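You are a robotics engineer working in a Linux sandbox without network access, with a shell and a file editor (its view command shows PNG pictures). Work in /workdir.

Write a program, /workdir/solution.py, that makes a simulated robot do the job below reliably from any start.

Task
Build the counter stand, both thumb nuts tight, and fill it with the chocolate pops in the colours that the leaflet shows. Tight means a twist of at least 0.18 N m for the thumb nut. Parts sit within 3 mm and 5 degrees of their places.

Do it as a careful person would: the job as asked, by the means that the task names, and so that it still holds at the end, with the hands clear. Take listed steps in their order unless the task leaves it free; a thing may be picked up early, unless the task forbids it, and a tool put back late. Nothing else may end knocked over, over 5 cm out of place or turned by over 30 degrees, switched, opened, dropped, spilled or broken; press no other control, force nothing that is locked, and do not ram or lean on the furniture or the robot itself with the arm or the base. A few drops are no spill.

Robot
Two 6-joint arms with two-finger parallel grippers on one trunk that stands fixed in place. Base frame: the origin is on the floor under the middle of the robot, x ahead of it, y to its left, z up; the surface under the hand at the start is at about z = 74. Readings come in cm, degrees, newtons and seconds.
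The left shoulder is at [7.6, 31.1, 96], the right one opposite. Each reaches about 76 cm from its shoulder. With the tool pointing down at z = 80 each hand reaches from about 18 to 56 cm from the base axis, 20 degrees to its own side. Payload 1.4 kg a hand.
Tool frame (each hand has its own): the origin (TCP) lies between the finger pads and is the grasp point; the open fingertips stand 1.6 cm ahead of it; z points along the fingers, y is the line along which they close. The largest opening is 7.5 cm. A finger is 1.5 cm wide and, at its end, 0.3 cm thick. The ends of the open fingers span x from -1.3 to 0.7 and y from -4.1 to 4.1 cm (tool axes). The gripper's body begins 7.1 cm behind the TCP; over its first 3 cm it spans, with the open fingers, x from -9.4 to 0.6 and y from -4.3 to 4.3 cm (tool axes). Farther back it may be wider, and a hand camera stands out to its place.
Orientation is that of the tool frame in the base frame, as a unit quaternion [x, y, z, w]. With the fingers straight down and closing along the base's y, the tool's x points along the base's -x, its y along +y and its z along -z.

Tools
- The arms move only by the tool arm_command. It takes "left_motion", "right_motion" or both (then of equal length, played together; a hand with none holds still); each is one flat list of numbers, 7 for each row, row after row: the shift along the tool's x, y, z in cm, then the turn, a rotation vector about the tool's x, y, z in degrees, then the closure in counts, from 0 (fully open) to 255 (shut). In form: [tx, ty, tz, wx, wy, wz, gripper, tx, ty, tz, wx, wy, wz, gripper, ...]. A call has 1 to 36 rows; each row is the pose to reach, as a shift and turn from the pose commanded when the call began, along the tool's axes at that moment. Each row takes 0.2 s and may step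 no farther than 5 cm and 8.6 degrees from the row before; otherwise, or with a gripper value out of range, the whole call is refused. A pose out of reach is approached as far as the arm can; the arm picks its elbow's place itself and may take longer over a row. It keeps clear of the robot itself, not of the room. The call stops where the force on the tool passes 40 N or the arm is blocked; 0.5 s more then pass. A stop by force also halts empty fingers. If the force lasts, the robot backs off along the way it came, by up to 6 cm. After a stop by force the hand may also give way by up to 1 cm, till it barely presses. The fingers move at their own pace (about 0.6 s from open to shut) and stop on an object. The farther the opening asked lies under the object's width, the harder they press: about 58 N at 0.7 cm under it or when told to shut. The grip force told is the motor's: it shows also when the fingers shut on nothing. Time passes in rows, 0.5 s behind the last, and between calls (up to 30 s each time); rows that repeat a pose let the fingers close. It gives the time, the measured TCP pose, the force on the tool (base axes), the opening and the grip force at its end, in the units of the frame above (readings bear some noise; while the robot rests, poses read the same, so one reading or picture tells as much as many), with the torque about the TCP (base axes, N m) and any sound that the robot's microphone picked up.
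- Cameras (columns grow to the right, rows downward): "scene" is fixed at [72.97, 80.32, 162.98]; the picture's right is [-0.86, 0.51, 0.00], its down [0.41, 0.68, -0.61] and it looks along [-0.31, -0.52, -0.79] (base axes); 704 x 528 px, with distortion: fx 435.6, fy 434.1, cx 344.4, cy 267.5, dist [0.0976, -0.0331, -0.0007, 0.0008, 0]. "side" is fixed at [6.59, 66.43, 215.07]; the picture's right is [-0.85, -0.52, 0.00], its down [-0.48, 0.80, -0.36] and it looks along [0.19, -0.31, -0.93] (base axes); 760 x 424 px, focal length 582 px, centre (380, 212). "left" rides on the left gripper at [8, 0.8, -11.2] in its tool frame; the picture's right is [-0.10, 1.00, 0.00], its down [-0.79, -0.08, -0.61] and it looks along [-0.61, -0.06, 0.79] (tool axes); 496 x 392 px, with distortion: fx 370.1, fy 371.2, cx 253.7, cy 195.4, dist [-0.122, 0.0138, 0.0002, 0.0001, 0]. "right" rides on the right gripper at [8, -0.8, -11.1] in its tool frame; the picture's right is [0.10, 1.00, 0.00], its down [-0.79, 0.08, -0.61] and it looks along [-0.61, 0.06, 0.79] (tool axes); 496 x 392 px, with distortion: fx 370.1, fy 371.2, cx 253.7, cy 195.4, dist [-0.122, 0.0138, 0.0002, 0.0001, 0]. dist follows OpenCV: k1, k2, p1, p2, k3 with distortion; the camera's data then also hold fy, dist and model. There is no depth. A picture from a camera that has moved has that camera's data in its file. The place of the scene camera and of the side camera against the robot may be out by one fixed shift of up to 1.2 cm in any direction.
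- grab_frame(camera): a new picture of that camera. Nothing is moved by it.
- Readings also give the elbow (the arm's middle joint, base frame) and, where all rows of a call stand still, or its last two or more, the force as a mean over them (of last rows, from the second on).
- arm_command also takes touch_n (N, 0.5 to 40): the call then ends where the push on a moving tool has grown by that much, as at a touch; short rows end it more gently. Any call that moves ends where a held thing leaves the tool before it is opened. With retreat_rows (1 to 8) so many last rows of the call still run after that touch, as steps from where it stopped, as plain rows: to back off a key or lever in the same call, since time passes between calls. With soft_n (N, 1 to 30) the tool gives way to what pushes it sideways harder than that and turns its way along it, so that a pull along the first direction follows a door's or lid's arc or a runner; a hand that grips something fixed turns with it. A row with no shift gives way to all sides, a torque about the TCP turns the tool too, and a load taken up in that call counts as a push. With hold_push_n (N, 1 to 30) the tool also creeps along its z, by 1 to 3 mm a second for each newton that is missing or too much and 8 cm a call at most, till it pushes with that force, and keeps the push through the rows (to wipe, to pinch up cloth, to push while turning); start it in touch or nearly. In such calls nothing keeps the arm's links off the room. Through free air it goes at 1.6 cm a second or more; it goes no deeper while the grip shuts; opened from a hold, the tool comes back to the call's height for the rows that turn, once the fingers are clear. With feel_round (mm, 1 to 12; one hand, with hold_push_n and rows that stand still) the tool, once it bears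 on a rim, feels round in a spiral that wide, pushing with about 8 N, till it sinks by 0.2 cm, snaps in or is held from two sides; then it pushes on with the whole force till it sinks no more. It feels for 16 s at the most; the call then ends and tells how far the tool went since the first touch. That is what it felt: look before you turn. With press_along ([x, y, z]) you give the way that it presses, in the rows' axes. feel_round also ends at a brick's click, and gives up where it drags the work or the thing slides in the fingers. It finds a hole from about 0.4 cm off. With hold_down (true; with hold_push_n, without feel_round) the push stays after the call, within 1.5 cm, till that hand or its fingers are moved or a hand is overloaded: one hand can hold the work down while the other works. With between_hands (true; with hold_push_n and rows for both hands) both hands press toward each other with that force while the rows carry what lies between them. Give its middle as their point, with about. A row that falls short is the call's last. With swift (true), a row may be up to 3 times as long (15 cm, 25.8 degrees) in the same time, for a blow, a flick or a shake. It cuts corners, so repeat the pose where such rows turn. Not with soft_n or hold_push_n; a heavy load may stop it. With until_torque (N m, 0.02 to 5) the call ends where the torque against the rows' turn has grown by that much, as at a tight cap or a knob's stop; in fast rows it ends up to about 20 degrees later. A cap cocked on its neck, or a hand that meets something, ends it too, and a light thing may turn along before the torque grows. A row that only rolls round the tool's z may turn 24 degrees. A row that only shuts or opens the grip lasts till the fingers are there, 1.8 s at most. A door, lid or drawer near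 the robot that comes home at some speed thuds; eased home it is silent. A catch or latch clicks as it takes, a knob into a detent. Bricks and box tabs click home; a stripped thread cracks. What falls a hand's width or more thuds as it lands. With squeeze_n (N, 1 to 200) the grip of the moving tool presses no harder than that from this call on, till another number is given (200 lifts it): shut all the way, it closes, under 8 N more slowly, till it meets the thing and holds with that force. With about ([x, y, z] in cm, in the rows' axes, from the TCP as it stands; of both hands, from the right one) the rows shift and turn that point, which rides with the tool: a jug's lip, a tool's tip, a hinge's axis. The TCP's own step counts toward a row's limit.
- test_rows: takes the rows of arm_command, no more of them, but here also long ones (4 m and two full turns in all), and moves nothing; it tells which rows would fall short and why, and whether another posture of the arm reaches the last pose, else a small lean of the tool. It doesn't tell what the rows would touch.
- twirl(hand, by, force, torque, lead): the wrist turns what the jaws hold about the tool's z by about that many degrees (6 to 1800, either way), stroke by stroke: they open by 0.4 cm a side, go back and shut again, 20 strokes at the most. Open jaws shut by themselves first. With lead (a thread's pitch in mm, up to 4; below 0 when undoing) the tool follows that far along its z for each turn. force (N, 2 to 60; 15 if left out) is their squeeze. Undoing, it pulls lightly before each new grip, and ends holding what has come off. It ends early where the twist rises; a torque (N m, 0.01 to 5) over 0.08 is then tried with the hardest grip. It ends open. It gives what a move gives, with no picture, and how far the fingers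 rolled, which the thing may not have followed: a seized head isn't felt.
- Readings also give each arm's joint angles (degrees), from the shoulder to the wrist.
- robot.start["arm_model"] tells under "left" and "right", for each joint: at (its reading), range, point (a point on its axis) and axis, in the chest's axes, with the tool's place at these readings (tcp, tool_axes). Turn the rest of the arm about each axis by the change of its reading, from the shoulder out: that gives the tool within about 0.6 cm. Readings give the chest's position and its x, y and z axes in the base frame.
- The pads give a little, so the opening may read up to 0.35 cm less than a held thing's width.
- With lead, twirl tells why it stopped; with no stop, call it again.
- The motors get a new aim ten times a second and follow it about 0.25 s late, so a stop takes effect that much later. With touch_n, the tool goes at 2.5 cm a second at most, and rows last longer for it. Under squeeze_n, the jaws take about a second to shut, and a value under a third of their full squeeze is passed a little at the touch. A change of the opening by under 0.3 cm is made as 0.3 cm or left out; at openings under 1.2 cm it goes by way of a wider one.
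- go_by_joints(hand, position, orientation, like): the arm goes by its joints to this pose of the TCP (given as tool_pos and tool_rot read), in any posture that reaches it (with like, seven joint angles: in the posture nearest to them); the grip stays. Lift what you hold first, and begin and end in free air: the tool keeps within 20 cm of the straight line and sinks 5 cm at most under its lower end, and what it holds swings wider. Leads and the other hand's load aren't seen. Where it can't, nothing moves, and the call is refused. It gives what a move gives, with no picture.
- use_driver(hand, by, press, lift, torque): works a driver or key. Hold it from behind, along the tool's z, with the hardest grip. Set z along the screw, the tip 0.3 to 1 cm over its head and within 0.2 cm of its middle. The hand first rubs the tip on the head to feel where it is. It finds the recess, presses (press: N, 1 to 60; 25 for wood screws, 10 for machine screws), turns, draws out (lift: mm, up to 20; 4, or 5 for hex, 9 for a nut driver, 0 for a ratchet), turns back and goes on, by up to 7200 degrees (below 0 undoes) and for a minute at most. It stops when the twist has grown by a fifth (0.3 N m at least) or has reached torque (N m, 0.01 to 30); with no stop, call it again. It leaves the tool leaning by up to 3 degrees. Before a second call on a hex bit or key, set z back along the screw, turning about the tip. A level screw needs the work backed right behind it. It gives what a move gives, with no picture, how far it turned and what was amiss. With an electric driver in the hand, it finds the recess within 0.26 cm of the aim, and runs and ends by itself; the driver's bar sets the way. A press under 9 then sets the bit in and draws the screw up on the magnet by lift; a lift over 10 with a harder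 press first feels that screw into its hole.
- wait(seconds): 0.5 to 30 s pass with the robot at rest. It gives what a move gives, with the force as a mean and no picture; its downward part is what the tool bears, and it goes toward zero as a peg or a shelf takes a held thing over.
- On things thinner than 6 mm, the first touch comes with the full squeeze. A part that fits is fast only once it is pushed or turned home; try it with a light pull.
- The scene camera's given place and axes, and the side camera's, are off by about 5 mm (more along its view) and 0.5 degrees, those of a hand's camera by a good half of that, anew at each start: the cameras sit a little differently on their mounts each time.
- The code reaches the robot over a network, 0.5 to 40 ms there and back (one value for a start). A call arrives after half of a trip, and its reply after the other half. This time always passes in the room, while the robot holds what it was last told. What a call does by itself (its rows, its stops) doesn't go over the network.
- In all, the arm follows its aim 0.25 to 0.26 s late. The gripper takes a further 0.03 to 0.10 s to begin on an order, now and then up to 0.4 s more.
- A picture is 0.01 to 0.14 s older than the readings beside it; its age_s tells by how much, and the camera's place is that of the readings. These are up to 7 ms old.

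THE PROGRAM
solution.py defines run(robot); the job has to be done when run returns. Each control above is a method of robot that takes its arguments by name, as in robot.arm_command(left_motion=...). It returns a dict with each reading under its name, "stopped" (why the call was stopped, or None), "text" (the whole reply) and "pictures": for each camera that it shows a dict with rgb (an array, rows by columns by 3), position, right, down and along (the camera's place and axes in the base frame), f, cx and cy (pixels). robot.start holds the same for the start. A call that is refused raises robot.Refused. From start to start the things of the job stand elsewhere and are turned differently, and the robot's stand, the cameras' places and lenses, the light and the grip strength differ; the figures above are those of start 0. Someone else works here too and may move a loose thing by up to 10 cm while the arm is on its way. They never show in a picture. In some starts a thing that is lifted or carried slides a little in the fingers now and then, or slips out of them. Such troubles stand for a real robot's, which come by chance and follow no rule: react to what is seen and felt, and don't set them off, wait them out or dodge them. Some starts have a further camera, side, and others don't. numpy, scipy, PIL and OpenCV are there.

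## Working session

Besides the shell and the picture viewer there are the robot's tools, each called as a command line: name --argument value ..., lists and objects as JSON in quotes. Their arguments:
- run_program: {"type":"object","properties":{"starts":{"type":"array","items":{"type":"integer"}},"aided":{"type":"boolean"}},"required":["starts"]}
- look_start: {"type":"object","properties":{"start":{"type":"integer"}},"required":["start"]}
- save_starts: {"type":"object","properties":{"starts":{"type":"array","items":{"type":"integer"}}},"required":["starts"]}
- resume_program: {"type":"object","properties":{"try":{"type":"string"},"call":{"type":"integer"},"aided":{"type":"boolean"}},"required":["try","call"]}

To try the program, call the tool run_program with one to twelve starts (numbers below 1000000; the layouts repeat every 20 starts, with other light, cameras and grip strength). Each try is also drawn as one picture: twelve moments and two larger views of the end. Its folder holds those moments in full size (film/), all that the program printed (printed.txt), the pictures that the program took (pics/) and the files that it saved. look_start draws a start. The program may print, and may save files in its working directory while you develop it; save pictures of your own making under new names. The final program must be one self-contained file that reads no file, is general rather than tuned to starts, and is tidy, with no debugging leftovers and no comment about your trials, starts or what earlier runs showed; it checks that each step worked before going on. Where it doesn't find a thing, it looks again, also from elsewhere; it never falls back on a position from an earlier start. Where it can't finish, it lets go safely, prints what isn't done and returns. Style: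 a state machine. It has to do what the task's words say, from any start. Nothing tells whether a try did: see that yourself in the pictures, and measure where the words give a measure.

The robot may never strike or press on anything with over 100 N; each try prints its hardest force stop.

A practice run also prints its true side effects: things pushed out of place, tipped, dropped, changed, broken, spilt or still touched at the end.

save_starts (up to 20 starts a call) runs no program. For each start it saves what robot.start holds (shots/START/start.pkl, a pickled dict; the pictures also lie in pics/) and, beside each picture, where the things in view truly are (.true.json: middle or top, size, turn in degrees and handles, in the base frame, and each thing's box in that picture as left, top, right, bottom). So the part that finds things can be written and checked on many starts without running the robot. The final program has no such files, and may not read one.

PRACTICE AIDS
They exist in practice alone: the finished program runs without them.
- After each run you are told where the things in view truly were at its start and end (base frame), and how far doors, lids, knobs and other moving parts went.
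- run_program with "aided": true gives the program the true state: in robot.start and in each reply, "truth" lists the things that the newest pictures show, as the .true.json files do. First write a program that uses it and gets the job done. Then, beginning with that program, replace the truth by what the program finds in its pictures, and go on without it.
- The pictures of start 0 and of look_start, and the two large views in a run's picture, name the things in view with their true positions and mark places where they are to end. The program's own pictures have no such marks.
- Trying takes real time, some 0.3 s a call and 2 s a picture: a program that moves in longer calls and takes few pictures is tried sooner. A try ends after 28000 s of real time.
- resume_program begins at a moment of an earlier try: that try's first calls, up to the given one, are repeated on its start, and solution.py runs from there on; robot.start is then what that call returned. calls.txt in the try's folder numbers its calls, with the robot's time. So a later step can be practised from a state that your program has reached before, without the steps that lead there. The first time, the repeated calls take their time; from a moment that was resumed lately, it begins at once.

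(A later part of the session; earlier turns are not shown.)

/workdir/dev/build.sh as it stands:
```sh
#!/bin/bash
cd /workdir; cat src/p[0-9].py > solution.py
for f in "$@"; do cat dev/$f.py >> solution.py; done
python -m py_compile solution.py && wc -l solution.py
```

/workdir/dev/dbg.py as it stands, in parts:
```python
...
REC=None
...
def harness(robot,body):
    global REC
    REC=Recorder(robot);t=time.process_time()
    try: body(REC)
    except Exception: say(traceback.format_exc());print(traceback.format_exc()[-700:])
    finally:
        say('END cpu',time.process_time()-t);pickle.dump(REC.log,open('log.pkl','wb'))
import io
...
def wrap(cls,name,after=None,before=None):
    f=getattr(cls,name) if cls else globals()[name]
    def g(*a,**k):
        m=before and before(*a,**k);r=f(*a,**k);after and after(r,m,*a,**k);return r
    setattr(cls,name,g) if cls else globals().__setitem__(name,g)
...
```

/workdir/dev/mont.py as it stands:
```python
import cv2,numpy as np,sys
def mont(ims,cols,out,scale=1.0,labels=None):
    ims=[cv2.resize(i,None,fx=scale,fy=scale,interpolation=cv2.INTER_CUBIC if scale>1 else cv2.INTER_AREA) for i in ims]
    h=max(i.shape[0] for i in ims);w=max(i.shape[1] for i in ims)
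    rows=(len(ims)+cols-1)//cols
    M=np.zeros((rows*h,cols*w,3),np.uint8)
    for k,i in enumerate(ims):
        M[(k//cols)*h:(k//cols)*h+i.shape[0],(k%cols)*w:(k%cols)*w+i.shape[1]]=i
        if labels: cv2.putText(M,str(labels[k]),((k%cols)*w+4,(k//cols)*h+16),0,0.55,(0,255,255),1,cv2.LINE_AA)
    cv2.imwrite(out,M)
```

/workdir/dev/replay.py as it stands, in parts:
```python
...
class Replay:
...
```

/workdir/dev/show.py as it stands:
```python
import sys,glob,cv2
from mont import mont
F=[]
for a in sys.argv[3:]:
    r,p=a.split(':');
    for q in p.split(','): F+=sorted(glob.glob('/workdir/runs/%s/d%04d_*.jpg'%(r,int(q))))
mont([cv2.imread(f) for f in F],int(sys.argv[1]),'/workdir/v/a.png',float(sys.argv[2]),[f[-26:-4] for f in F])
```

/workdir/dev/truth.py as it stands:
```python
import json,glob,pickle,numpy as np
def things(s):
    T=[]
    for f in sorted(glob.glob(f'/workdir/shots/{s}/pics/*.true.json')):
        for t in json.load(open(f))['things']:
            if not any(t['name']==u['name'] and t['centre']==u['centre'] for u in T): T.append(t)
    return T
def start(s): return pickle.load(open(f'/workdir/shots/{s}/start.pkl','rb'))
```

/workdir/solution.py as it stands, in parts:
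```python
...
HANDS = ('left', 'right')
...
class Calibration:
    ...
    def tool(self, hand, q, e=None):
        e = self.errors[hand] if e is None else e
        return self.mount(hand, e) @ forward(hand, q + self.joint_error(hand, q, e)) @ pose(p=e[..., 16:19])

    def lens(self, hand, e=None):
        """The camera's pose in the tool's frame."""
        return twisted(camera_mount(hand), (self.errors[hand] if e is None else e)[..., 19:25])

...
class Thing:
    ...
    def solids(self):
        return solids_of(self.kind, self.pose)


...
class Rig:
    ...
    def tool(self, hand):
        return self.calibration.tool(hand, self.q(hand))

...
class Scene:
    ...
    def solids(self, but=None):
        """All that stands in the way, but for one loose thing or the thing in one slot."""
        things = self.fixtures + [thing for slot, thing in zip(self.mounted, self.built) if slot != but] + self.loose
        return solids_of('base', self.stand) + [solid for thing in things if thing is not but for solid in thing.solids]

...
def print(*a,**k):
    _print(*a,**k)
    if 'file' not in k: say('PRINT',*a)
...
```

```bash
cd /workdir/runs; for d in 018*; do echo == $d; grep -E 'STATE|PLAN|LOWER|SEEN|PRINT|STOP|TEXT|END' $d/dbg.txt | grep -v -E 'STATE (pick|put) ' | cut -c1-200 | head -40; done
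```

```text
== 018_start121
[56 90s] STATE survey None
[104 175s] PLAN white [61.72 11.09 75.59] left 36.17  w 3.00 tilt 42 42
[134 216s] LOWER white -0.01 mouth 1.80 [ 0.9  -0.27  0.01  0.04  0.15  0.01] [ -4.27 -11.01   6.65] 0.9 TRUE (array([ -4.18, -11.  ,   6.7 ]), 1, -21.0)
[140 221s] SEEN white [-0.52 -0.18  0.05] tilt 4.7 0.61 True TRUE (array([ -4.38, -10.99,   6.7 ]), 4, -20.0)
[140 221s] PLAN milk [58.53 34.74 75.57] left 37.39  w 3.00 tilt 52 27
[144 230s] PRINT pick: the milk is not where it was
[144 230s] STATE recover ('milk', -4.2, -5.4)
[149 237s] STATE survey ('milk', -4.2, -5.4)
[206 305s] PLAN milk [58.71 34.82 75.4 ] left 35.16  w 3.00 tilt 52 30
[210 329s] PRINT pick: the milk is not where it was
[210 329s] STATE recover ('milk', -4.2, -5.4)
[215 336s] STATE survey ('milk', -4.2, -5.4)
[269 413s] PLAN milk [58.54 34.77 75.49] left 36.40  w 3.00 tilt 52 29
[273 429s] PRINT pick: the milk is not where it was
[273 429s] STATE recover ('milk', -4.2, -5.4)
[279 445s] STATE survey ('milk', -4.2, -5.4)
[327 505s] PLAN milk [58.52 34.79 75.56] left 37.37  w 3.00 tilt 52 28
[331 528s] PRINT pick: the milk is not where it was
[331 528s] STATE recover ('milk', -4.2, -5.4)
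[336 536s] STATE survey ('milk', -4.2, -5.4)
[378 589s] PLAN milk [58.48 34.8  75.54] left 37.07  w 3.00 tilt 52 28
[382 608s] PRINT pick: the milk is not where it was
[382 608s] STATE recover ('milk', -4.2, -5.4)
[387 615s] STATE survey ('milk', -4.2, -5.4)
[432 674s] PLAN milk [58.52 34.74 75.61] left 37.82  w 3.00 tilt 52 28
[436 693s] PRINT pick: the milk is not where it was
[436 693s] STATE recover ('milk', -4.2, -5.4)
[441 700s] STATE survey ('milk', -4.2, -5.4)
[503 804s] PLAN ruby [ 31.68 -27.81  75.6 ] left 35.66  w 3.00 tilt 52 29
[547 877s] LOWER ruby -0.02 mouth 1.80 [-0.35  0.43  0.05 -0.03 -0.08  0.02] [-4.13  0.1   6.63] 0.6 TRUE (array([-4.21, -0.08,  6.7 ]), 0, 140.0)
[553 881s] SEEN ruby [-0.24  0.11  0.05] tilt 11.7 0.68 False TRUE (array([-4.4 ,  0.03,  6.7 ]), 2, 140.0)
[556 886s] SEEN ruby [-0.25  0.02 -0.09] tilt 1.1 0.52 True TRUE (array([-4.4 ,  0.03,  6.7 ]), 2, 140.0)
[556 886s] PLAN white [32.46 33.04 75.51] left 35.78  w 3.00 tilt 52 39
[560 893s] PRINT pick: the white is not where it was
[560 893s] STATE recover ('white', -4.2, 5.4)
[565 901s] STATE survey ('white', -4.2, 5.4)
[610 959s] PLAN white [32.5  32.94 75.59] left 36.76  w 3.00 tilt 52 39
[614 980s] PRINT pick: the white is not where it was
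[614 980s] STATE recover ('white', -4.2, 5.4)
[619 987s] STATE survey ('white', -4.2, 5.4)
== 018_start122
[44 66s] STATE survey None
[103 182s] PLAN milk [62.31 26.93 75.66] left 48.31 relay w 3.00 tilt 28 18
[113 200s] STATE set_down ('white', -4.2, -10.8)
[116 207s] PRINT set_down: the milk is not seen in the hand
[116 207s] STATE recover ('white', -4.2, -10.8)
[120 212s] STATE put_aside ('white', -4.2, -10.8)
[120 212s] STATE set_down ('white', -4.2, -10.8)
[123 216s] PRINT set_down: the milk is not seen in the hand
[123 216s] STATE recover ('white', -4.2, -10.8)
[127 220s] STATE put_aside ('white', -4.2, -10.8)
[127 220s] STATE set_down ('white', -4.2, -10.8)
[130 224s] PRINT set_down: the milk is not seen in the hand
[130 224s] STATE recover ('white', -4.2, -10.8)
[134 228s] STATE put_aside ('white', -4.2, -10.8)
[134 228s] STATE set_down ('white', -4.2, -10.8)
[137 234s] PRINT set_down: the milk is not seen in the hand
[137 234s] STATE recover ('white', -4.2, -10.8)
[141 237s] STATE put_aside ('white', -4.2, -10.8)
[141 237s] STATE set_down ('white', -4.2, -10.8)
[151 255s] LOWER milk 0.16 mouth 0.00 [-0.03  0.55  0.3  -0.23  0.03 -0.16] [13.95  7.55  1.13] 76.5 TRUE (array([13.7,  7.4,  2.3]), 103, -81.0)
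[156 260s] PRINT set_down: the milk is not where it was
[156 260s] STATE recover ('white', -4.2, -10.8)
[163 273s] STATE survey ('white', -4.2, -10.8)
[208 328s] PLAN white [46.17 41.58 75.43] left 35.87  w 3.00 tilt 52 32
[212 349s] PRINT pick: the white is not where it was
[212 349s] STATE recover ('white', -4.2, -10.8)
[217 356s] STATE survey ('white', -4.2, -10.8)
[271 419s] PLAN milk [59.81 41.08 75.51] left 33.42  w 3.00 tilt 43 43
[275 439s] PRINT pick: the milk is not where it was
[275 439s] STATE recover ('milk', -4.2, -5.4)
[280 445s] STATE survey ('milk', -4.2, -5.4)
[331 506s] PLAN milk [59.63 41.   75.61] left 33.16  w 3.00 tilt 43 46
[335 529s] PRINT pick: the milk is not where it was
[335 529s] STATE recover ('milk', -4.2, -5.4)
[340 535s] STATE survey ('milk', -4.2, -5.4)
[391 598s] PLAN milk [59.65 40.97 75.56] left 33.81  w 3.00 tilt 35 55
[395 617s] PRINT pick: the milk is not where it was
[395 617s] STATE recover ('milk', -4.2, -5.4)
[400 622s] STATE survey ('milk', -4.2, -5.4)
[454 689s] PLAN milk [59.72 41.02 75.5 ] left 33.46  w 3.00 tilt 43 42
== 018_start123
[44 66s] STATE survey None
[95 162s] PLAN white [27.9   6.55 75.53] right 30.80  w 3.00 tilt 7 76
[128 210s] LOWER white 0.01 mouth 1.80 [-0.3   0.14 -0.56  0.04 -0.08 -0.01] [ -4.24 -10.7    6.66] 0.3 TRUE (array([ -4.11, -10.77,   6.6 ]), 1, -179.0)
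[134 214s] SEEN white [ 0.27 -0.55  0.05] tilt 4.5 0.54 True TRUE (array([ -4.11, -11.07,   6.7 ]), 5, -176.0)
[134 214s] PLAN milk [42.93 75.69 75.81] left 39.17  w 3.00 tilt 52 28
[138 223s] PRINT pick: the milk is not where it was
[138 223s] STATE recover ('milk', -4.2, 10.8)
[143 230s] STATE survey ('milk', -4.2, 10.8)
[203 319s] PLAN milk [42.78 75.65 75.94] left 39.11  w 3.00 tilt 52 29
[207 336s] PRINT pick: the milk is not where it was
[207 336s] STATE recover ('milk', -4.2, 10.8)
[212 344s] STATE survey ('milk', -4.2, 10.8)
[275 440s] PLAN milk [42.91 75.87 75.61] left 38.62  w 3.00 tilt 52 30
[279 463s] PRINT pick: the milk is not where it was
[279 463s] STATE recover ('milk', -4.2, 10.8)
[284 470s] STATE survey ('milk', -4.2, 10.8)
[350 570s] PLAN milk [42.9  75.69 75.76] left 39.03  w 3.00 tilt 52 30
[354 590s] PRINT pick: the milk is not where it was
[354 590s] STATE recover ('milk', -4.2, 10.8)
[359 597s] STATE survey ('milk', -4.2, 10.8)
[413 685s] PLAN milk [42.95 75.97 75.4 ] left 36.28  w 3.00 tilt 52 28
[417 705s] PRINT pick: the milk is not where it was
[417 705s] STATE recover ('milk', -4.2, 10.8)
[422 712s] STATE survey ('milk', -4.2, 10.8)
[479 796s] PLAN milk [42.84 75.65 75.76] left 39.13  w 3.00 tilt 52 29
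[483 815s] PRINT pick: the milk is not where it was
[483 815s] STATE recover ('milk', -4.2, 10.8)
[488 822s] STATE survey ('milk', -4.2, 10.8)
[534 884s] PLAN milk [42.88 75.77 75.62] left 38.71  w 3.00 tilt 52 30
[538 909s] PRINT pick: the milk is not where it was
[538 909s] STATE recover ('milk', -4.2, -5.4)
[543 915s] STATE survey ('milk', -4.2, -5.4)
[607 1015s] PLAN milk [43.03 75.74 75.43] left 36.64  w 3.00 tilt 52 29
[611 1039s] PRINT pick: the milk is not where it was
[611 1039s] STATE recover ('milk', -4.2, -5.4)
[616 1045s] STATE survey ('milk', -4.2, -5.4)
[668 1132s] PLAN milk [42.94 75.69 75.5 ] left 37.71  w 3.00 tilt 52 26
[672 1163s] PRINT pick: the milk is not where it was
[672 1163s] STATE recover ('milk', -4.2, -5.4)
[677 1170s] STATE survey ('milk', -4.2, -5.4)
== 018_start124
[45 80s] STATE survey None
[99 171s] PLAN white [ 49.64 -33.24  75.47] right 36.84  w 3.00 tilt 52 30
[103 182s] PRINT pick: the white is not where it was
[103 182s] STATE recover ('white', -4.2, -10.8)
[108 188s] STATE survey ('white', -4.2, -10.8)
[166 283s] PLAN white [ 49.48 -33.12  75.69] right 38.50  w 3.00 tilt 52 35
[170 305s] PRINT pick: the white is not where it was
[170 305s] STATE recover ('white', -4.2, -10.8)
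[175 312s] STATE survey ('white', -4.2, -10.8)
[232 400s] PLAN white [ 49.61 -33.2   75.57] right 38.09  w 3.00 tilt 52 30
[242 433s] STATE put_aside ('white', -4.2, -10.8)
[242 433s] STATE set_down ('white', -4.2, -10.8)
[251 449s] LOWER white -0.29 mouth 0.00 [-0.15 -0.01  0.18  0.09 -0.    0.29] [ 12.93 -49.42   0.7 ] 80.1 TRUE (array([  7.7, -50.9,   5.2]), 53, -81.0)
[256 454s] PRINT set_down: the white is not where it was
[256 454s] STATE recover ('white', -4.2, -10.8)
[261 460s] STATE survey ('white', -4.2, -10.8)
[313 544s] PLAN white [ 49.1  -45.18  75.53] right 37.61  w 3.00 tilt 52 31
[357 613s] LOWER white -0.22 mouth 1.80 [-0.16 -0.51  0.27 -0.03 -0.04  0.22] [ -4.2  -10.75   6.44] 0.5 TRUE (array([ -4.6, -10.5,   6.6]), 8, -42.0)
[363 617s] SEEN white [ 0.07  0.38 -0.43] tilt 2.0 0.00 False TRUE (array([ -6.8, -16.2,   0.9]), 80, -119.0)
[366 624s] SEEN white [ 0.02  0.19 -0.02] tilt 0.0 0.04 False TRUE (array([ -6.8, -16.2,   0.9]), 80, -119.0)
[370 632s] SEEN white [ 0.21 -0.24 -0.26] tilt 0.0 0.05 False TRUE (array([ -6.8, -16.2,   0.9]), 80, -119.0)
[373 642s] SEEN white [0.66 0.02 0.49] tilt 0.0 0.00 False TRUE (array([ -6.8, -16.2,   0.9]), 80, -119.0)
[376 646s] PRINT put: the white does not sit in its place
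[376 646s] STATE recover ('white', -4.2, -10.8)
[381 651s] STATE survey ('white', -4.2, -10.8)
[441 733s] PLAN white [59.68 23.62 75.52] left 34.28  w 3.00 tilt 47 46
[451 759s] PRINT pick: the white is not seen in the hand
[451 759s] STATE recover ('white', -4.2, -10.8)
[488 810s] LOWER white 0.03 mouth 1.80 [-0.07  0.64 -0.21 -0.12 -0.01 -0.03] [ -4.05 -10.79   6.69] 0.6 TRUE (array([ -4.1, -10.7,   6.7]), 2, 131.0)
[494 814s] SEEN white [-0.13  0.67  0.05] tilt 6.0 0.56 True TRUE (array([ -4.3, -10.4,   6.6]), 6, 130.0)
[494 814s] PLAN milk [41.58 44.64 78.23] left 37.03  w 3.00 tilt 35 28
[525 864s] LOWER milk -0.10 mouth 1.80 [ 0.23  0.49  0.15 -0.2   0.18  0.1 ] [-3.97 -5.59  6.55] 0.5 TRUE (array([-4.1, -5.5,  6.7]), 2, 56.0)
[531 868s] SEEN milk [ 0.5  -0.24 -0.02] tilt 5.2 0.33 True TRUE (array([-3.9, -5.5,  6.7]), 4, 55.0)
[531 868s] PLAN ruby [54.67  7.28 75.49] left 37.05  w 3.00 tilt 52 30
[566 917s] LOWER ruby 0.07 mouth 1.80 [ 0.59  0.23 -0.02 -0.01  0.03 -0.07] [-4.17 -0.07  6.72] 0.6 TRUE (array([-4.1,  0. ,  6.7]), 0, -21.0)
[572 922s] SEEN ruby [-0.57 -0.32  0.04] tilt 4.6 0.64 True TRUE (array([-4.5, -0.2,  6.6]), 5, -21.0)
[572 922s] PLAN white [30.59 36.65 75.59] left 34.12  w 3.00 tilt 28 54
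[586 947s] PRINT put: the white is not seen in the hand
[586 947s] STATE recover ('white', -4.2, 5.4)
[613 987s] LOWER white -0.08 mouth 1.80 [-0.27  0.68 -0.12 -0.14  0.02  0.08] [-4.02  5.4   6.58] 0.7 TRUE (array([-4.1,  5.4,  6.7]), 1, 108.0)
== 018_start125
[50 81s] STATE survey None
[105 198s] PRINT Traceback (most recent call last):
[105 198s] END cpu 48.84
== 018_start127
[47 79s] STATE survey None
[93 155s] PLAN milk [38.06 50.48 76.07] left 38.42  w 3.00 tilt 54 34
[97 168s] PRINT pick: the milk is not where it was
[97 168s] STATE recover ('milk', -4.2, -5.4)
[103 175s] STATE survey ('milk', -4.2, -5.4)
[151 237s] PLAN milk [54.5  35.36 75.7 ] left 37.24  w 3.00 tilt 42 42
[155 256s] PRINT pick: the milk is not where it was
[155 256s] STATE recover ('milk', -4.2, -5.4)
[160 263s] STATE survey ('milk', -4.2, -5.4)
[217 353s] PLAN milk [38.09 50.62 75.7 ] left 37.94  w 3.00 tilt 47 39
[222 378s] PRINT pick: the milk is not where it was
[222 378s] STATE recover ('milk', -4.2, -5.4)
[227 384s] STATE survey ('milk', -4.2, -5.4)
[281 454s] PLAN milk [38.1  50.6  75.68] left 37.90  w 3.00 tilt 47 39
[285 474s] PRINT pick: the milk is not where it was
[285 474s] STATE recover ('milk', -4.2, -5.4)
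[291 481s] STATE survey ('milk', -4.2, -5.4)
[342 541s] PLAN milk [38.04 50.49 75.81] left 37.70  w 3.00 tilt 47 41
[346 560s] PRINT pick: the milk is not where it was
[346 560s] STATE recover ('milk', -4.2, -5.4)
[351 567s] STATE survey ('milk', -4.2, -5.4)
[415 659s] PLAN milk [38.03 50.39 75.78] left 37.91  w 3.00 tilt 47 39
[419 673s] PRINT pick: the milk is not where it was
[419 673s] STATE recover ('milk', -4.2, -5.4)
[425 684s] STATE survey ('milk', -4.2, -5.4)
[479 751s] PLAN white [ 27.28 -33.94  75.58] right 35.84  w 3.00 tilt 35 43
[515 810s] LOWER white -0.13 mouth 1.80 [-0.63  0.34 -0.12 -0.12 -0.16  0.13] [ -4.06 -10.6    6.53] 0.7 TRUE (array([ -4.07, -10.66,   6.7 ]), 1, 163.0)
[521 814s] SEEN white [-0.03  0.38  0.07] tilt 3.8 0.59 True TRUE (array([ -4.17, -10.56,   6.7 ]), 3, 163.0)
[521 814s] PLAN ruby [ 43.09 -12.02  75.61] left 38.52  w 3.00 tilt 52 30
[555 864s] LOWER ruby -0.03 mouth 1.80 [ 0.74  0.06  0.14 -0.09  0.13  0.03] [-4.11 -0.16  6.63] 0.7 TRUE (array([-4.1 , -0.06,  6.7 ]), 1, -29.0)
[561 868s] SEEN ruby [0.02 0.03 0.09] tilt 7.2 0.61 False TRUE (array([-4.2 ,  0.05,  6.7 ]), 0, -28.0)
[564 872s] SEEN ruby [-0.07  0.1   0.43] tilt 0.0 0.48 True TRUE (array([-4.2 ,  0.05,  6.7 ]), 0, -28.0)
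[564 872s] PLAN white [57.69 44.99 75.66] left 35.23  w 3.00 tilt 35 52
[599 918s] LOWER white -0.03 mouth 1.80 [ 0.53  0.56  0.26 -0.08  0.07  0.03] [-4.09  5.29  6.63] 0.8 TRUE (array([-4.11,  5.45,  6.6 ]), 1, -79.0)
[605 924s] SEEN white [-0.17  0.62  0.01] tilt 6.1 0.53 True TRUE (array([-4.2 ,  5.75,  6.6 ]), 6, -79.0)
[605 924s] PLAN milk [38.01 50.58 75.68] left 36.71  w 3.00 tilt 35 45
[609 932s] PRINT pick: the milk is not where it was
[609 932s] STATE recover ('milk', -4.2, 10.8)
[614 939s] STATE survey ('milk', -4.2, 10.8)
[668 1009s] PLAN milk [54.4  35.45 75.64] left 35.24  w 3.00 tilt 28 53
```

```bash
cd /workdir/dev; python show.py 3 0.6 018_start121:144,560 018_start123:138 018_start124:103 018_start127:97 018_start122:116; grep -h -B1 'is not where' ../runs/018*/dbg.txt | grep refit | awk '{print $4,$NF}' | tr '\n' ';'; cat ../src/p3.py | sed -n '/^def find_stick/,$p'
```

```text
milk 0.29;milk 0.33;milk 0.30;milk 0.27;milk 0.27;milk 0.30;white 0.32;white 0.31;white 0.33;milk 0.29;milk 0.30;milk 0.31;milk 0.27;milk 0.28;milk 0.09;white 0.28;milk 0.28;milk 0.23;milk 0.29;milk 0.24;milk 0.27;milk 0.27;milk 0.16;milk 0.12;milk 0.13;milk 0.05;milk 0.22;milk 0.23;milk 0.10;milk 0.10;milk 0.13;milk 0.13;milk 0.08;milk 0.15;white 0.30;white 0.19;white 0.16;white 0.18;ruby 0.30;white 0.35;white 0.27;white 0.00;milk 0.17;milk 0.17;milk 0.10;milk 0.13;milk 0.05;milk 0.21;milk 0.11;milk 0.09;milk 0.13;milk 0.11;milk 0.26;milk 0.31;milk 0.16;milk 0.35;milk 0.17;def find_stick(pictures, ball, flavour, directions):
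    """Of the directions from a ball to the tip of its stick, the one that the pictures bear out best, and how well."""
    steps = np.append(np.linspace(BALL + 0.5, STICK - 0.4, 12), STICK + np.array([0.6, 1.0, 1.4]))
    signs, total, count = np.where(steps < STICK, 1, -1), 0, 0
    for picture in pictures:
        centre = fit_thing([picture], SHAPES[flavour][:1], pose(p=ball), spread([0.01] * 3, [0.2] * 3), 5).pose[:3, 3]
        sight = unit(centre - picture.eye)
        points = centre + directions[:, None] * steps[:, None]
        aside = 0.5 * unit(np.cross(directions, sight))[:, None]
        shown = picture.sees(points) & (norm(np.cross(points - centre, sight)) > BALL + 0.15)
        uv = picture.project(np.array([points, points + aside, points - aside]))
        pale, bright = sample(picture.colour('stick'), uv), sample(picture.tones[..., 2], uv)
        line = pale[0] - np.maximum(pale[1:].min(0), 0.5 * pale[1:].max(0))
        ridge = np.minimum(pale[0], np.abs(bright[0] - bright[1:]).min(0) / 0.15)
        total = total + (np.maximum(line, 0.7 * ridge) * shown) @ signs
        count = count + shown[:, signs > 0].sum(1)
    scores = total / (0.5 * count + 0.5 * count.max() + 6)
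    return directions[scores.argmax()], scores.max()


def fit_pop(pictures, flavour, ball):
    """The pose of a pop that lies or leans about a ball, and whether its stick was made out."""
    stick, score = find_stick(pictures, ball, flavour, lying(np.arange(0, 360, 1.5)))
    if score < 0.65 or ball[2] > TABLE + BALL + 0.5:
        other, other_score = find_stick(pictures, ball, flavour, DIRECTIONS[ball[2] + STICK * DIRECTIONS[:, 2] > TABLE - 0.3])
        if other_score > score + 0.12 or ball[2] > TABLE + BALL + 0.5:
            stick, score = other, other_score
    T = along(ball, -stick)
    return fit_thing(pictures, SHAPES[flavour], T, spread([4] * 3, [0.2] * 3), 4).pose, score > 0.25


# For each small kind: its radius, and the heights at which its middle is looked for.
SMALL = {'pillar': (1.2, (1.5, 2.8, 4.1)), 'nut': (1.4, (1.5, 2.8, 9.6)),
         **{flavour: (BALL, (1.5, 2.8, 4.1, 6.0, 8.2, 9.6)) for flavour in FLAVOURS}}
LOOKALIKES = ('pillar', 'milk')


def blobs(pictures, view):
    """Round patches in the colours of the small kinds, as kind and point, the best borne out first."""
    found = []
    for height in SMALL['milk'][1]:
        kinds = [kind for kind in SMALL if height in SMALL[kind][1]]
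        colours, seen = view.lay(pictures, lambda p: np.dstack([p.colour(SHAPES[k][0].colour) for k in kinds]), height)
        for kind, colour in zip(kinds, np.moveaxis(colours, -1, 0)):
            disc = view.stencil(lambda x, y: np.hypot(x, y) < SMALL[kind][0] - 0.2, 4)
            ring = view.stencil(lambda x, y: np.abs(np.hypot(x, y) - SMALL[kind][0] - 1.2) < 0.5, 4)
            score = cv2.filter2D(np.ascontiguousarray(colour), -1, disc / disc.sum() - ring / ring.sum())
            peaks = (score > 0.22) & (score == ndimage.maximum_filter(score, int(2.4 / view.step) | 1))
            ranks = score[peaks] * np.minimum(seen[peaks], 4) ** 0.5 * (1 if height == BALL else 0.7)
            found += [(rank, kind, point) for rank, point in zip(ranks, view.points(height)[peaks])]
    return [blob[1:] for blob in sorted(found, key=lambda blob: -blob[0])]


def first_guesses(kind, point):
    """Poses that a small thing about a point may have, with their doubt and a handicap."""
    if kind in FLAVOURS:
        return [(pose(p=point), spread([0.01] * 3, [0.8, 0.8, 0.25 if point[2] < TABLE + 2 else 0.7]), 0)]
    radius, half = ROUND[kind]
    floor = TABLE + (SHELF_TOP if point[2] > TABLE + SHELF_TOP else 2.4 * (point[2] - TABLE > half + 1.4))
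    return [(flat(*point[:2], 0, floor + half), spread([0.3, 0.3, 0.01], [0.8, 0.8, 0.25]), 0)] + [
        (along([*point[:2], floor + radius], heading(yaw)), spread([1, 1, 15], [0.8, 0.8, 0.25]), 0.12)
        for yaw in range(0, 180, 30)]


def identify(pictures, kinds, point):
    """Which of the kinds lies about a point, as likeness, kind and pose."""
    options = [(handicap, kind, T, doubt) for kind in kinds for T, doubt, handicap in first_guesses(kind, point)]
    best = (0, None, None)
    for handicap, kind, T, doubt in sorted(options, key=lambda option: option[0]):
        if not handicap or best[0] < 0.5:
            fit = fit_thing(pictures, SHAPES[kind][:1], T, doubt, 12)
            best = max(best, (likeness(pictures, kind, fit) - handicap, kind, fit.pose), key=lambda found: found[0])
    return best


def before_page(eye, point, leaflet):
    """Whether a point, seen from the eye, has the leaflet's drawings behind it."""
    a, b = apply(inv(leaflet @ PAGE), [eye, point])
    _, y, z = a + (b - a) * a[0] / (a[0] - b[0])
    return a[0] < b[0] and abs(y) < 20.5 and 1 < z < 30


def spot(pictures, view, solids, leaflet):
    """The small things that the pictures show, apart from the solids and from what is drawn on the leaflet."""
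    things, bodies = [], []
    for kind, point in blobs(pictures, view):
        if distance(point, solids + bodies) < 0.5:
            continue
        showing = [p for p in nearest_views(pictures, point, 8) if in_sight(p.eye[None], point[None], solids, 0).all()
                   and in_sight(np.array([p.eye, 2 * point - p.eye]), point[None], bodies, 0.3).all()][:5]
        telling = [p for p in showing if not before_page(p.eye, point, leaflet)]
        ball = Piece(np.zeros((1, 3)), 1.2, SHAPES[kind][0].colour, None, 0.3)
        if not telling or np.mean([filling(p, ball, pose(p=point)) for p in telling]) < 0.3:
            continue
        merit, kind, T = identify(showing, LOOKALIKES if kind in LOOKALIKES else [kind], point)
        if merit > 0.3 and distance(T[:3, 3], solids + bodies) > 0.6:
            things.append(Thing(kind, T, merit))
            if kind in FLAVOURS:
                things[-1].pose, things[-1].whole = fit_pop(nearest_views(pictures, T[:3, 3]), kind, T[:3, 3])
            bodies += things[-1].solids[:1]
    return things



def read_dots(picture, T, dots):
    """The flavours of the dots on a diagram near T, or None if they are not clear."""
    fit = fit_thing([picture], DIAGRAM_SHAPE, T, spread([1] * 3, [0.7] * 3), 20)
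    disc = np.vstack([radius * heading(np.arange(0, 360, 30)) for radius in (0.1, 0.2, 0.3)])
    points = apply(fit.pose, dots[:, None] + disc)
    if agreement(fit) < 0.6 or not picture.sees(points).all():
        return None
    paper = np.median(sample(picture.tones, picture.project(apply(fit.pose, grid([-2.9, 2.9], [-3, 0, 3], [0])))), 0)
    red, blue, _ = (sample(picture.tones, picture.project(points)).mean(1) - paper).T
    return [('white' if r < 0.17 else 'ruby' if b > -0.08 else 'milk') for r, b in zip(red, blue)]
```

View /workdir/v/a.png

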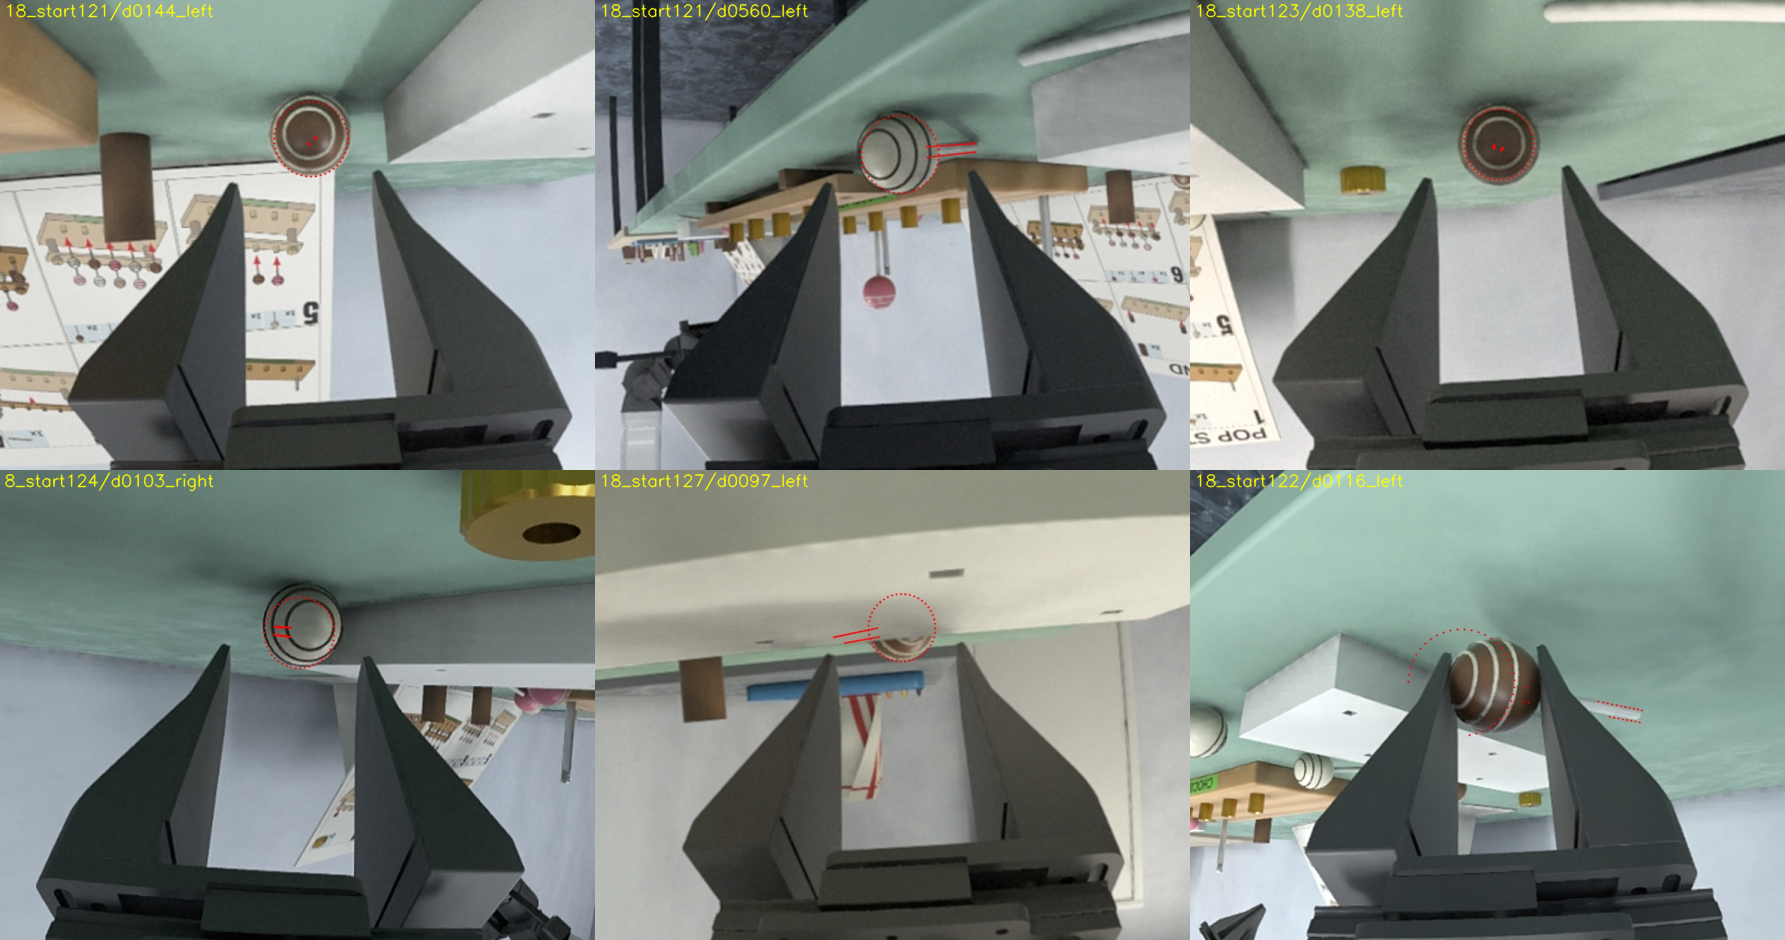

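```bash
cd /workdir/dev; cat replay.py | head -40; cat lib.py; tail -qn1 ../runs/018*/dbg.txt; sed -n '/^def nearest_views/,/^def find_stick/p' ../src/p3.py; grep -n 'RNG =' ../src/p1.py
```

```text
from lib import *
class Diverged(BaseException): pass
class Replay:
    Refused=RuntimeError
    def __init__(s,run,strict=True): s.L=pickle.load(open('/workdir/runs/%s/log.pkl'%run,'rb'));s.start=s.L[0][2];s.i=0;s.strict=strict
    def __getattr__(s,name):
        def call(**k):
            s.i+=1
            if s.i>=len(s.L): raise Diverged('end of log')
            n,k0,r=s.L[s.i]
            if n!=name or set(k)!=set(k0) or s.strict and any(np.shape(k[a])!=np.shape(k0[a]) or (not isinstance(k[a],str) and not np.allclose(k[a],k0[a],atol=.02)) for a in k): raise Diverged('call %d differs'%s.i)
            r=dict(r)
            if r.get('pictures'): r['pictures']={c:{**p,'rgb':cv2.imdecode(p['rgb'],1)} for c,p in r['pictures'].items()}
            return r
        return call
def load(run,edit=None):
    import types
    src=open('/workdir/runs/%s/solution.py'%run).read()
    if edit: src=edit(src)
    m=types.ModuleType('sol');sys.modules['sol']=m;exec(compile(src,'/workdir/runs/%s/solution.py'%run,'exec'),m.__dict__)
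    os.makedirs('/tmp/f',exist_ok=True);os.chdir('/tmp/f');os.system('rm -f /tmp/f/*');return m
import glob,os,sys,pickle
os.environ['OMP_NUM_THREADS']=os.environ['OPENBLAS_NUM_THREADS']='1'
for _f in sorted(glob.glob('/workdir/src/p[0-9].py')): exec(compile(open(_f).read(),_f,'exec'))
from mont import mont
import truth
np.set_printoptions(precision=2,suppress=True,linewidth=200)
cv2.setNumThreads(1)
def bgr(p,Z=1,g=.8):
    im=cv2.cvtColor(np.clip((p.rgb/255.)**g*255,0,255).astype(np.uint8),cv2.COLOR_RGB2BGR)
    return cv2.resize(im,None,fx=Z,fy=Z,interpolation=cv2.INTER_CUBIC)
def dots(im,uv,col,Z=1,r=1):
    for u in np.reshape(uv,(-1,2)): cv2.circle(im,tuple(int(v) for v in ((u+.5)*Z-.5)*16),r*12,col,-1,cv2.LINE_AA,4)
def draw(im,p,shape,T,Z=1,col=(0,0,255)):
    for piece in shape:
        P,N=outline(piece,T,p.eye);s=p.sees(P);dots(im,p.project(P[s]),col,Z);dots(im,p.project(P[~s]),(255,0,255),Z)
def rd(r,h): return pose(Rotation.from_quat(r[h+'_tool_rot']).as_matrix(),r[h+'_tool_pos'])
[1248 2043s] END cpu 433.75
[877 1314s] END cpu 237.57
[1487 2601s] END cpu 699.79
[1055 1761s] END cpu 347.84
[105 198s] END cpu 48.84
[985 1540s] END cpu 255.94
def nearest_views(pictures, point, count=5):
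    showing = [p for p in pictures if p.sees(point[None])[0]]
    return sorted(showing, key=lambda p: norm(p.eye - point))[:count]


def agreement(fit):
    """The share of the visible outline of a fitted thing's first piece that was found."""
    agreeing, visible = fit.support[:, 0].sum(0)
    return agreeing / (visible + 4)


def filling(picture, piece, T):
    """The share of a piece's face that has the piece's colour in a picture."""
    centre = apply(T, piece.corners.mean(0))
    face = centre + (outline(piece, T, picture.eye)[0] - centre) * np.array([0.45, 0.75])[:, None, None]
    face = face[picture.sees(face)]
    return sample(picture.colour(piece.colour), picture.project(face)).sum() / (len(face) + 4)


def likeness(pictures, kind, fit):
    """How well outline and colour bear out a fit; pictures in which the thing is covered count less."""
    agreeing, visible = fit.support[:, 0].T
    merits = np.array([filling(p, SHAPES[kind][0], fit.pose) for p in pictures]) * agreeing / (visible + 4)
    return np.average(merits, weights=(merits + 0.3) * (visible + 1))


DIRECTIONS = unit(RNG.normal(size=(5000, 3)))


def find_stick(pictures, ball, flavour, directions):
18:RNG = np.random.default_rng(0)
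```

```bash
cd /workdir/dev; ls ../runs/018_start121 | grep -v -E 'jpg|pkl' ; cat >> dbg.py <<'E'
CASES=[]
def _numbered(r,m,g,h): r.n=len(REC.log)-1
wrap(Rig,'picture',_numbered)
def _case(r,m,P,kind,T,doubt,reach):
    f=sys._getframe(1);names=[]
    while f and len(names)<12: names.append(f.f_code.co_name);f=f.f_back
    names=[n for n in names if n!='g']
    CASES.append(dict(n=len(REC.log)-1,who=names[:3],kind=kind,T=T,doubt=doubt,reach=reach,result=r,stand=JOB.scene.stand,tool={h:JOB.rig.tool(h) for h in HANDS},solids=[tuple(s) for s in JOB.scene.solids()],
        pics=[dict(n=p.n,hand=p.hand,q=p.q,gap=p.gap,camera=p.camera,doubt=p.doubt,blockers=p.blockers,on_stand=p.on_stand,tones=list(p.lens.table_tones)) for p in P]))
    if len(CASES)%10==0: pickle.dump(CASES,open('cases.pkl','wb'))
import sys
wrap(None,'refit',_case)
wrap(Job,'run',None,lambda j,s:globals().__setitem__('JOB',j))
E
sed -i "s/say('END cpu',time.process_time()-t);/say('END cpu',time.process_time()-t);pickle.dump(CASES,open('cases.pkl','wb'));/" dbg.py
./build.sh dbg x9; cp ../solution.py /tmp/sol018.py
cat > rp.py <<'E'
from replay import *
import types,shutil
for run in sys.argv[1:]:
    m=types.ModuleType('sol');sys.modules['sol']=m;exec(compile(open('/tmp/sol018.py').read(),'sol','exec'),m.__dict__)
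    d='/tmp/f_'+run;os.makedirs(d,exist_ok=True);os.chdir(d);m.overlay=lambda *a:None;m.snap=lambda *a:None
    try: m.run(Replay(run))
    except Diverged as e: print(run,e)
    shutil.copy('cases.pkl','/workdir/runs/%s/cases.pkl'%run);print(run,len(m.CASES),flush=True)
E
(python rp.py 018_start121 018_start124 018_start122 > /tmp/rp1.txt 2>&1 &) ; (python rp.py 018_start127 018_start123 > /tmp/rp2.txt 2>&1 &) ; sleep 100; cat /tmp/rp?.txt; tail -qn1 /tmp/f_*/dbg.txt
```

```text
calls.txt
dbg.txt
film
film.png
pics
printed.txt
solution.py
2329 solution.py
[327 505s]  cam left reach 8 0 0 [-0.  0.  0.  0.  0.  0.]
[294 484s]  cam left reach 9 81 84 [-0.09  0.04 -0.07 -0.04 -0.16 -0.02]
```

```bash
cd /workdir/runs; sed -n '/^\[313 /,/^\[363 /p' 018_start124/dbg.txt | grep -v ' cam ' | cut -c1-170; cd ../dev; python zo.py 4 90 018_start124:322,328,335,345,363 2>&1 | tail -3; cat zo.py; ls ../runs/018_start124 | grep -E 'd03[1-6]' | tr '\n' ' '
```

```text
[313 544s] STOCK [('shelf', [30.9, 7.3, 75.7], 1.0), ('white', [30.6, 36.5, 75.6], 0.76), ('nut', [39.2, -37.6, 74.8], 0.84), ('ruby', [54.6, 7.2, 75.5], 0.76), ('milk', 
[313 544s] STATE pick ('white', -4.2, -10.8)
[313 544s] PLAN white [ 49.1  -45.18  75.53] right 37.61  w 3.00 tilt 52 31
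[314 557s]   gap right (np.float64(4.3),) 4.22 0.00
[317 563s]  refit white [ 0.63 -1.15  0.62  0.24  0.42  0.2 ] 0.38
[318 565s]   slide right aim-now [-0.57  0.03  0.19  0.21  0.05 -0.15] at [ 48.71 -45.16  76.31] F [-0.  1.  1.]
[319 566s]   slide right aim-now [ 0.03 -0.14  0.16 -0.02 -0.01  0.11] at [ 48.93 -45.1   76.06] F [-1.  1.  1.]
[320 568s]   gap right (0, 5) 2.90 6.30
[321 570s]   slide right aim-now [-0.31 -0.66  0.02  0.03 -0.16  0.74] at [ 49.01 -45.01  78.33] F [ 0.  0. -1.]
[323 571s]  refit white [-0.24  0.37  0.09  0.08  0.45  0.25] 0.24
[323 571s]  refit white [-0.22  0.35  0.12 -0.59 -0.67  0.74] 0.10
[323 571s]  MEAS [  8.03 -53.64   3.76] 80.7 TRUE (array([  7.7, -54.4,   3.2]), 80, 86.0)
[323 571s] STATE put ('white', -4.2, -10.8)
[328 582s]  refit white [ 6.68 11.11  1.23 -0.54 -0.16  0.5 ] 0.38
[328 582s]  refit white [ 6.97 11.6   1.11 -0.54 -0.15  0.5 ] 0.36
[328 582s]  MEAS [ -5.28 -10.77  11.  ] 12.6 TRUE (array([ -4.8, -11.1,  11. ]), 2, -38.0)
[329 585s]   slide right aim-now [-0.28 -0.04 -0.08 -0.08  0.04 -0.09] at [39.44 -0.28 87.78] F [-1.  0.  0.]
[332 586s]  refit white [-2.8  -2.95  1.19  0.02  0.06  0.  ] 0.39
[332 586s]  refit white [-3.11 -3.37  1.09  0.02  0.06  0.01] 0.39
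[332 586s]  MEAS [ -3.97 -10.93  10.54] 3.9 TRUE (array([ -3.7, -11.1,  10.6]), 11, -39.0)
[333 588s]   slide right aim-now [ 0.38  0.81 -0.05 -0.17 -0.02 -0.33] at [39.52 -0.26 88.01] F [1. 1. 0.]
[334 590s]   slide right aim-now [ 0.03 -0.18 -0.19  0.06 -0.04  0.11] at [39.34 -0.24 87.66] F [-1. -0.  1.]
[337 590s]  refit white [ 2.43  3.89  1.4  -0.05  0.1   0.03] 0.43
[337 590s]  refit white [-0.6  -0.46  0.5  -0.05  0.1   0.04] 0.44
[337 590s]  MEAS [ -4.47 -10.53  10.45] 4.4 TRUE (array([ -4. , -10.8,  10.5]), 8, -40.0)
[338 593s]   slide right aim-now [-0.25 -0.62  0.37  0.07  0.12  0.27] at [39.32 -0.49 87.39] F [ 1. -0. -1.]
[339 594s]   slide right aim-now [ 0.21 -0.19  0.12 -0.06  0.04 -0.07] at [39.43 -0.45 87.65] F [-1. -1.  0.]
[342 595s]  refit white [-10.87 -15.19   0.26   0.08  -0.08  -0.03] 0.38
[342 595s]  refit white [-6.93 -9.45  0.05  0.07 -0.07 -0.03] 0.40
[342 595s]  MEAS [ -3.38 -11.5   10.57] 18.5 TRUE (array([ -3.7, -11.3,  10.5]), 12, -42.0)
[343 599s]   slide right aim-now [ 0.05  0.83 -0.11  0.09 -0.18 -0.18] at [39.3  -0.16 87.83] F [ 0.  0. -0.]
[344 600s]   slide right aim-now [ 0.12  0.26 -0.11 -0.03 -0.03 -0.18] at [39.42 -0.3  87.01] F [ 0. -0. -0.]
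[345 601s]   slide right aim-now [ 0.1   0.41 -0.01 -0.15 -0.02 -0.29] at [39.51 -0.33 86.53] F [0. 0. 1.]
[346 602s]   slide right aim-now [ 0.16  0.42 -0.03 -0.09  0.04 -0.14] at [39.37 -0.39 86.08] F [0. 0. 1.]
[347 603s]   slide right aim-now [ 0.02 -0.32 -0.19  0.16 -0.04 -0.09] at [39.12 -0.27 85.79] F [ 0. -0. -0.]
[348 604s]   slide right aim-now [-0.14 -0.44 -0.18  0.11  0.   -0.06] at [39.35 -0.36 85.5 ] F [-1. -0.  0.]
[349 605s]   slide right aim-now [-0.38 -0.36 -0.23  0.01 -0.05 -0.23] at [39.49 -0.3  85.43] F [0. 0. 0.]
[350 606s]   slide right aim-now [-0.66 -0.11 -0.18 -0.06 -0.05 -0.29] at [39.5  -0.34 85.23] F [-0. -1. -0.]
[351 607s]   slide right aim-now [-0.55 -0.17 -0.09 -0.1  -0.04 -0.23] at [39.46 -0.36 84.81] F [-0. -0. -1.]
[352 608s]   slide right aim-now [-0.7  -0.12  0.04 -0.1   0.01 -0.22] at [39.41 -0.4  84.44] F [-0. -0. -0.]
[353 609s]   slide right aim-now [-0.61 -0.19  0.1  -0.07 -0.05 -0.31] at [39.36 -0.31 84.27] F [0. 0. 0.]
[354 610s]   slide right aim-now [-0.54 -0.26 -0.16  0.07  0.   -0.17] at [39.25 -0.38 83.89] F [-2. -1.  1.]
[355 611s]   slide right aim-now [-0.56 -0.45 -0.16  0.12  0.06 -0.26] at [39.28 -0.41 83.72] F [-0. -1.  1.]
[356 612s]   slide right aim-now [-0.67 -0.73  0.02  0.14 -0.09 -0.5 ] at [39.33 -0.22 83.71] F [2. 0. 1.]
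[357 613s]   slide right aim-now [-0.78 -1.09  0.23  0.1  -0.08 -0.68] at [39.42 -0.3  83.64] F [-1. -1.  2.]
[357 613s] LOWER white -0.22 mouth 1.80 [-0.16 -0.51  0.27 -0.03 -0.04  0.22] [ -4.2  -10.75   6.44] 0.5 TRUE (array([ -4.6, -10.5,   6.6]), 8, -42.0)
[358 614s]   slide right aim-now [-0.38 -0.25  0.16 -0.03  0.02 -0.18] at [39.45 -0.32 83.66] F [-2.  1.  1.]
[359 614s]   gap right (np.float64(3.8),) 3.79 0.00
[360 616s]   slide right aim-now [-0.03 -0.55  0.16  0.03  0.04  0.45] at [39.97 -2.32 85.96] F [ 1.  0. -1.]
"""zo.py cols half run:n,n ... : crops of the overlay pictures around the red dots"""
import sys,glob,cv2,numpy as np
from mont import mont
F=[];ims=[];h=int(sys.argv[2])
for a in sys.argv[3:]:
    r,p=a.split(':')
    for q in p.split(','): F+=sorted(glob.glob('/workdir/runs/%s/d%04d_*.jpg'%(r,int(q))))
for f in F:
    im=cv2.imread(f);i=im.astype(int);m=(i[...,2]>170)&(i[...,1]<60)&(i[...,0]<70);y,x=np.nonzero(m);c=((x.min()+x.max())/2,(y.min()+y.max())/2) if len(x) else (496,392)
    ims.append(cv2.resize(cv2.getRectSubPix(im,(2*h,2*h),c),(320,320),interpolation=cv2.INTER_CUBIC))
mont(ims,int(sys.argv[1]),'/workdir/v/a.png',1,[f[-26:-4] for f in F])
d0317_right.jpg d0323_right.jpg d0328_left.jpg d0328_right.jpg d0332_left.jpg d0332_right.jpg d0337_left.jpg d0337_right.jpg d0342_left.jpg d0342_right.jpg d0363_left.jpg d0363_right.jpg d0366_left.jpg d0366_right.jpg 
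```

```bash
cd /workdir/dev; python show.py 3 0.6 018_start124:328,342,323,317
```

```text
(no output)
```

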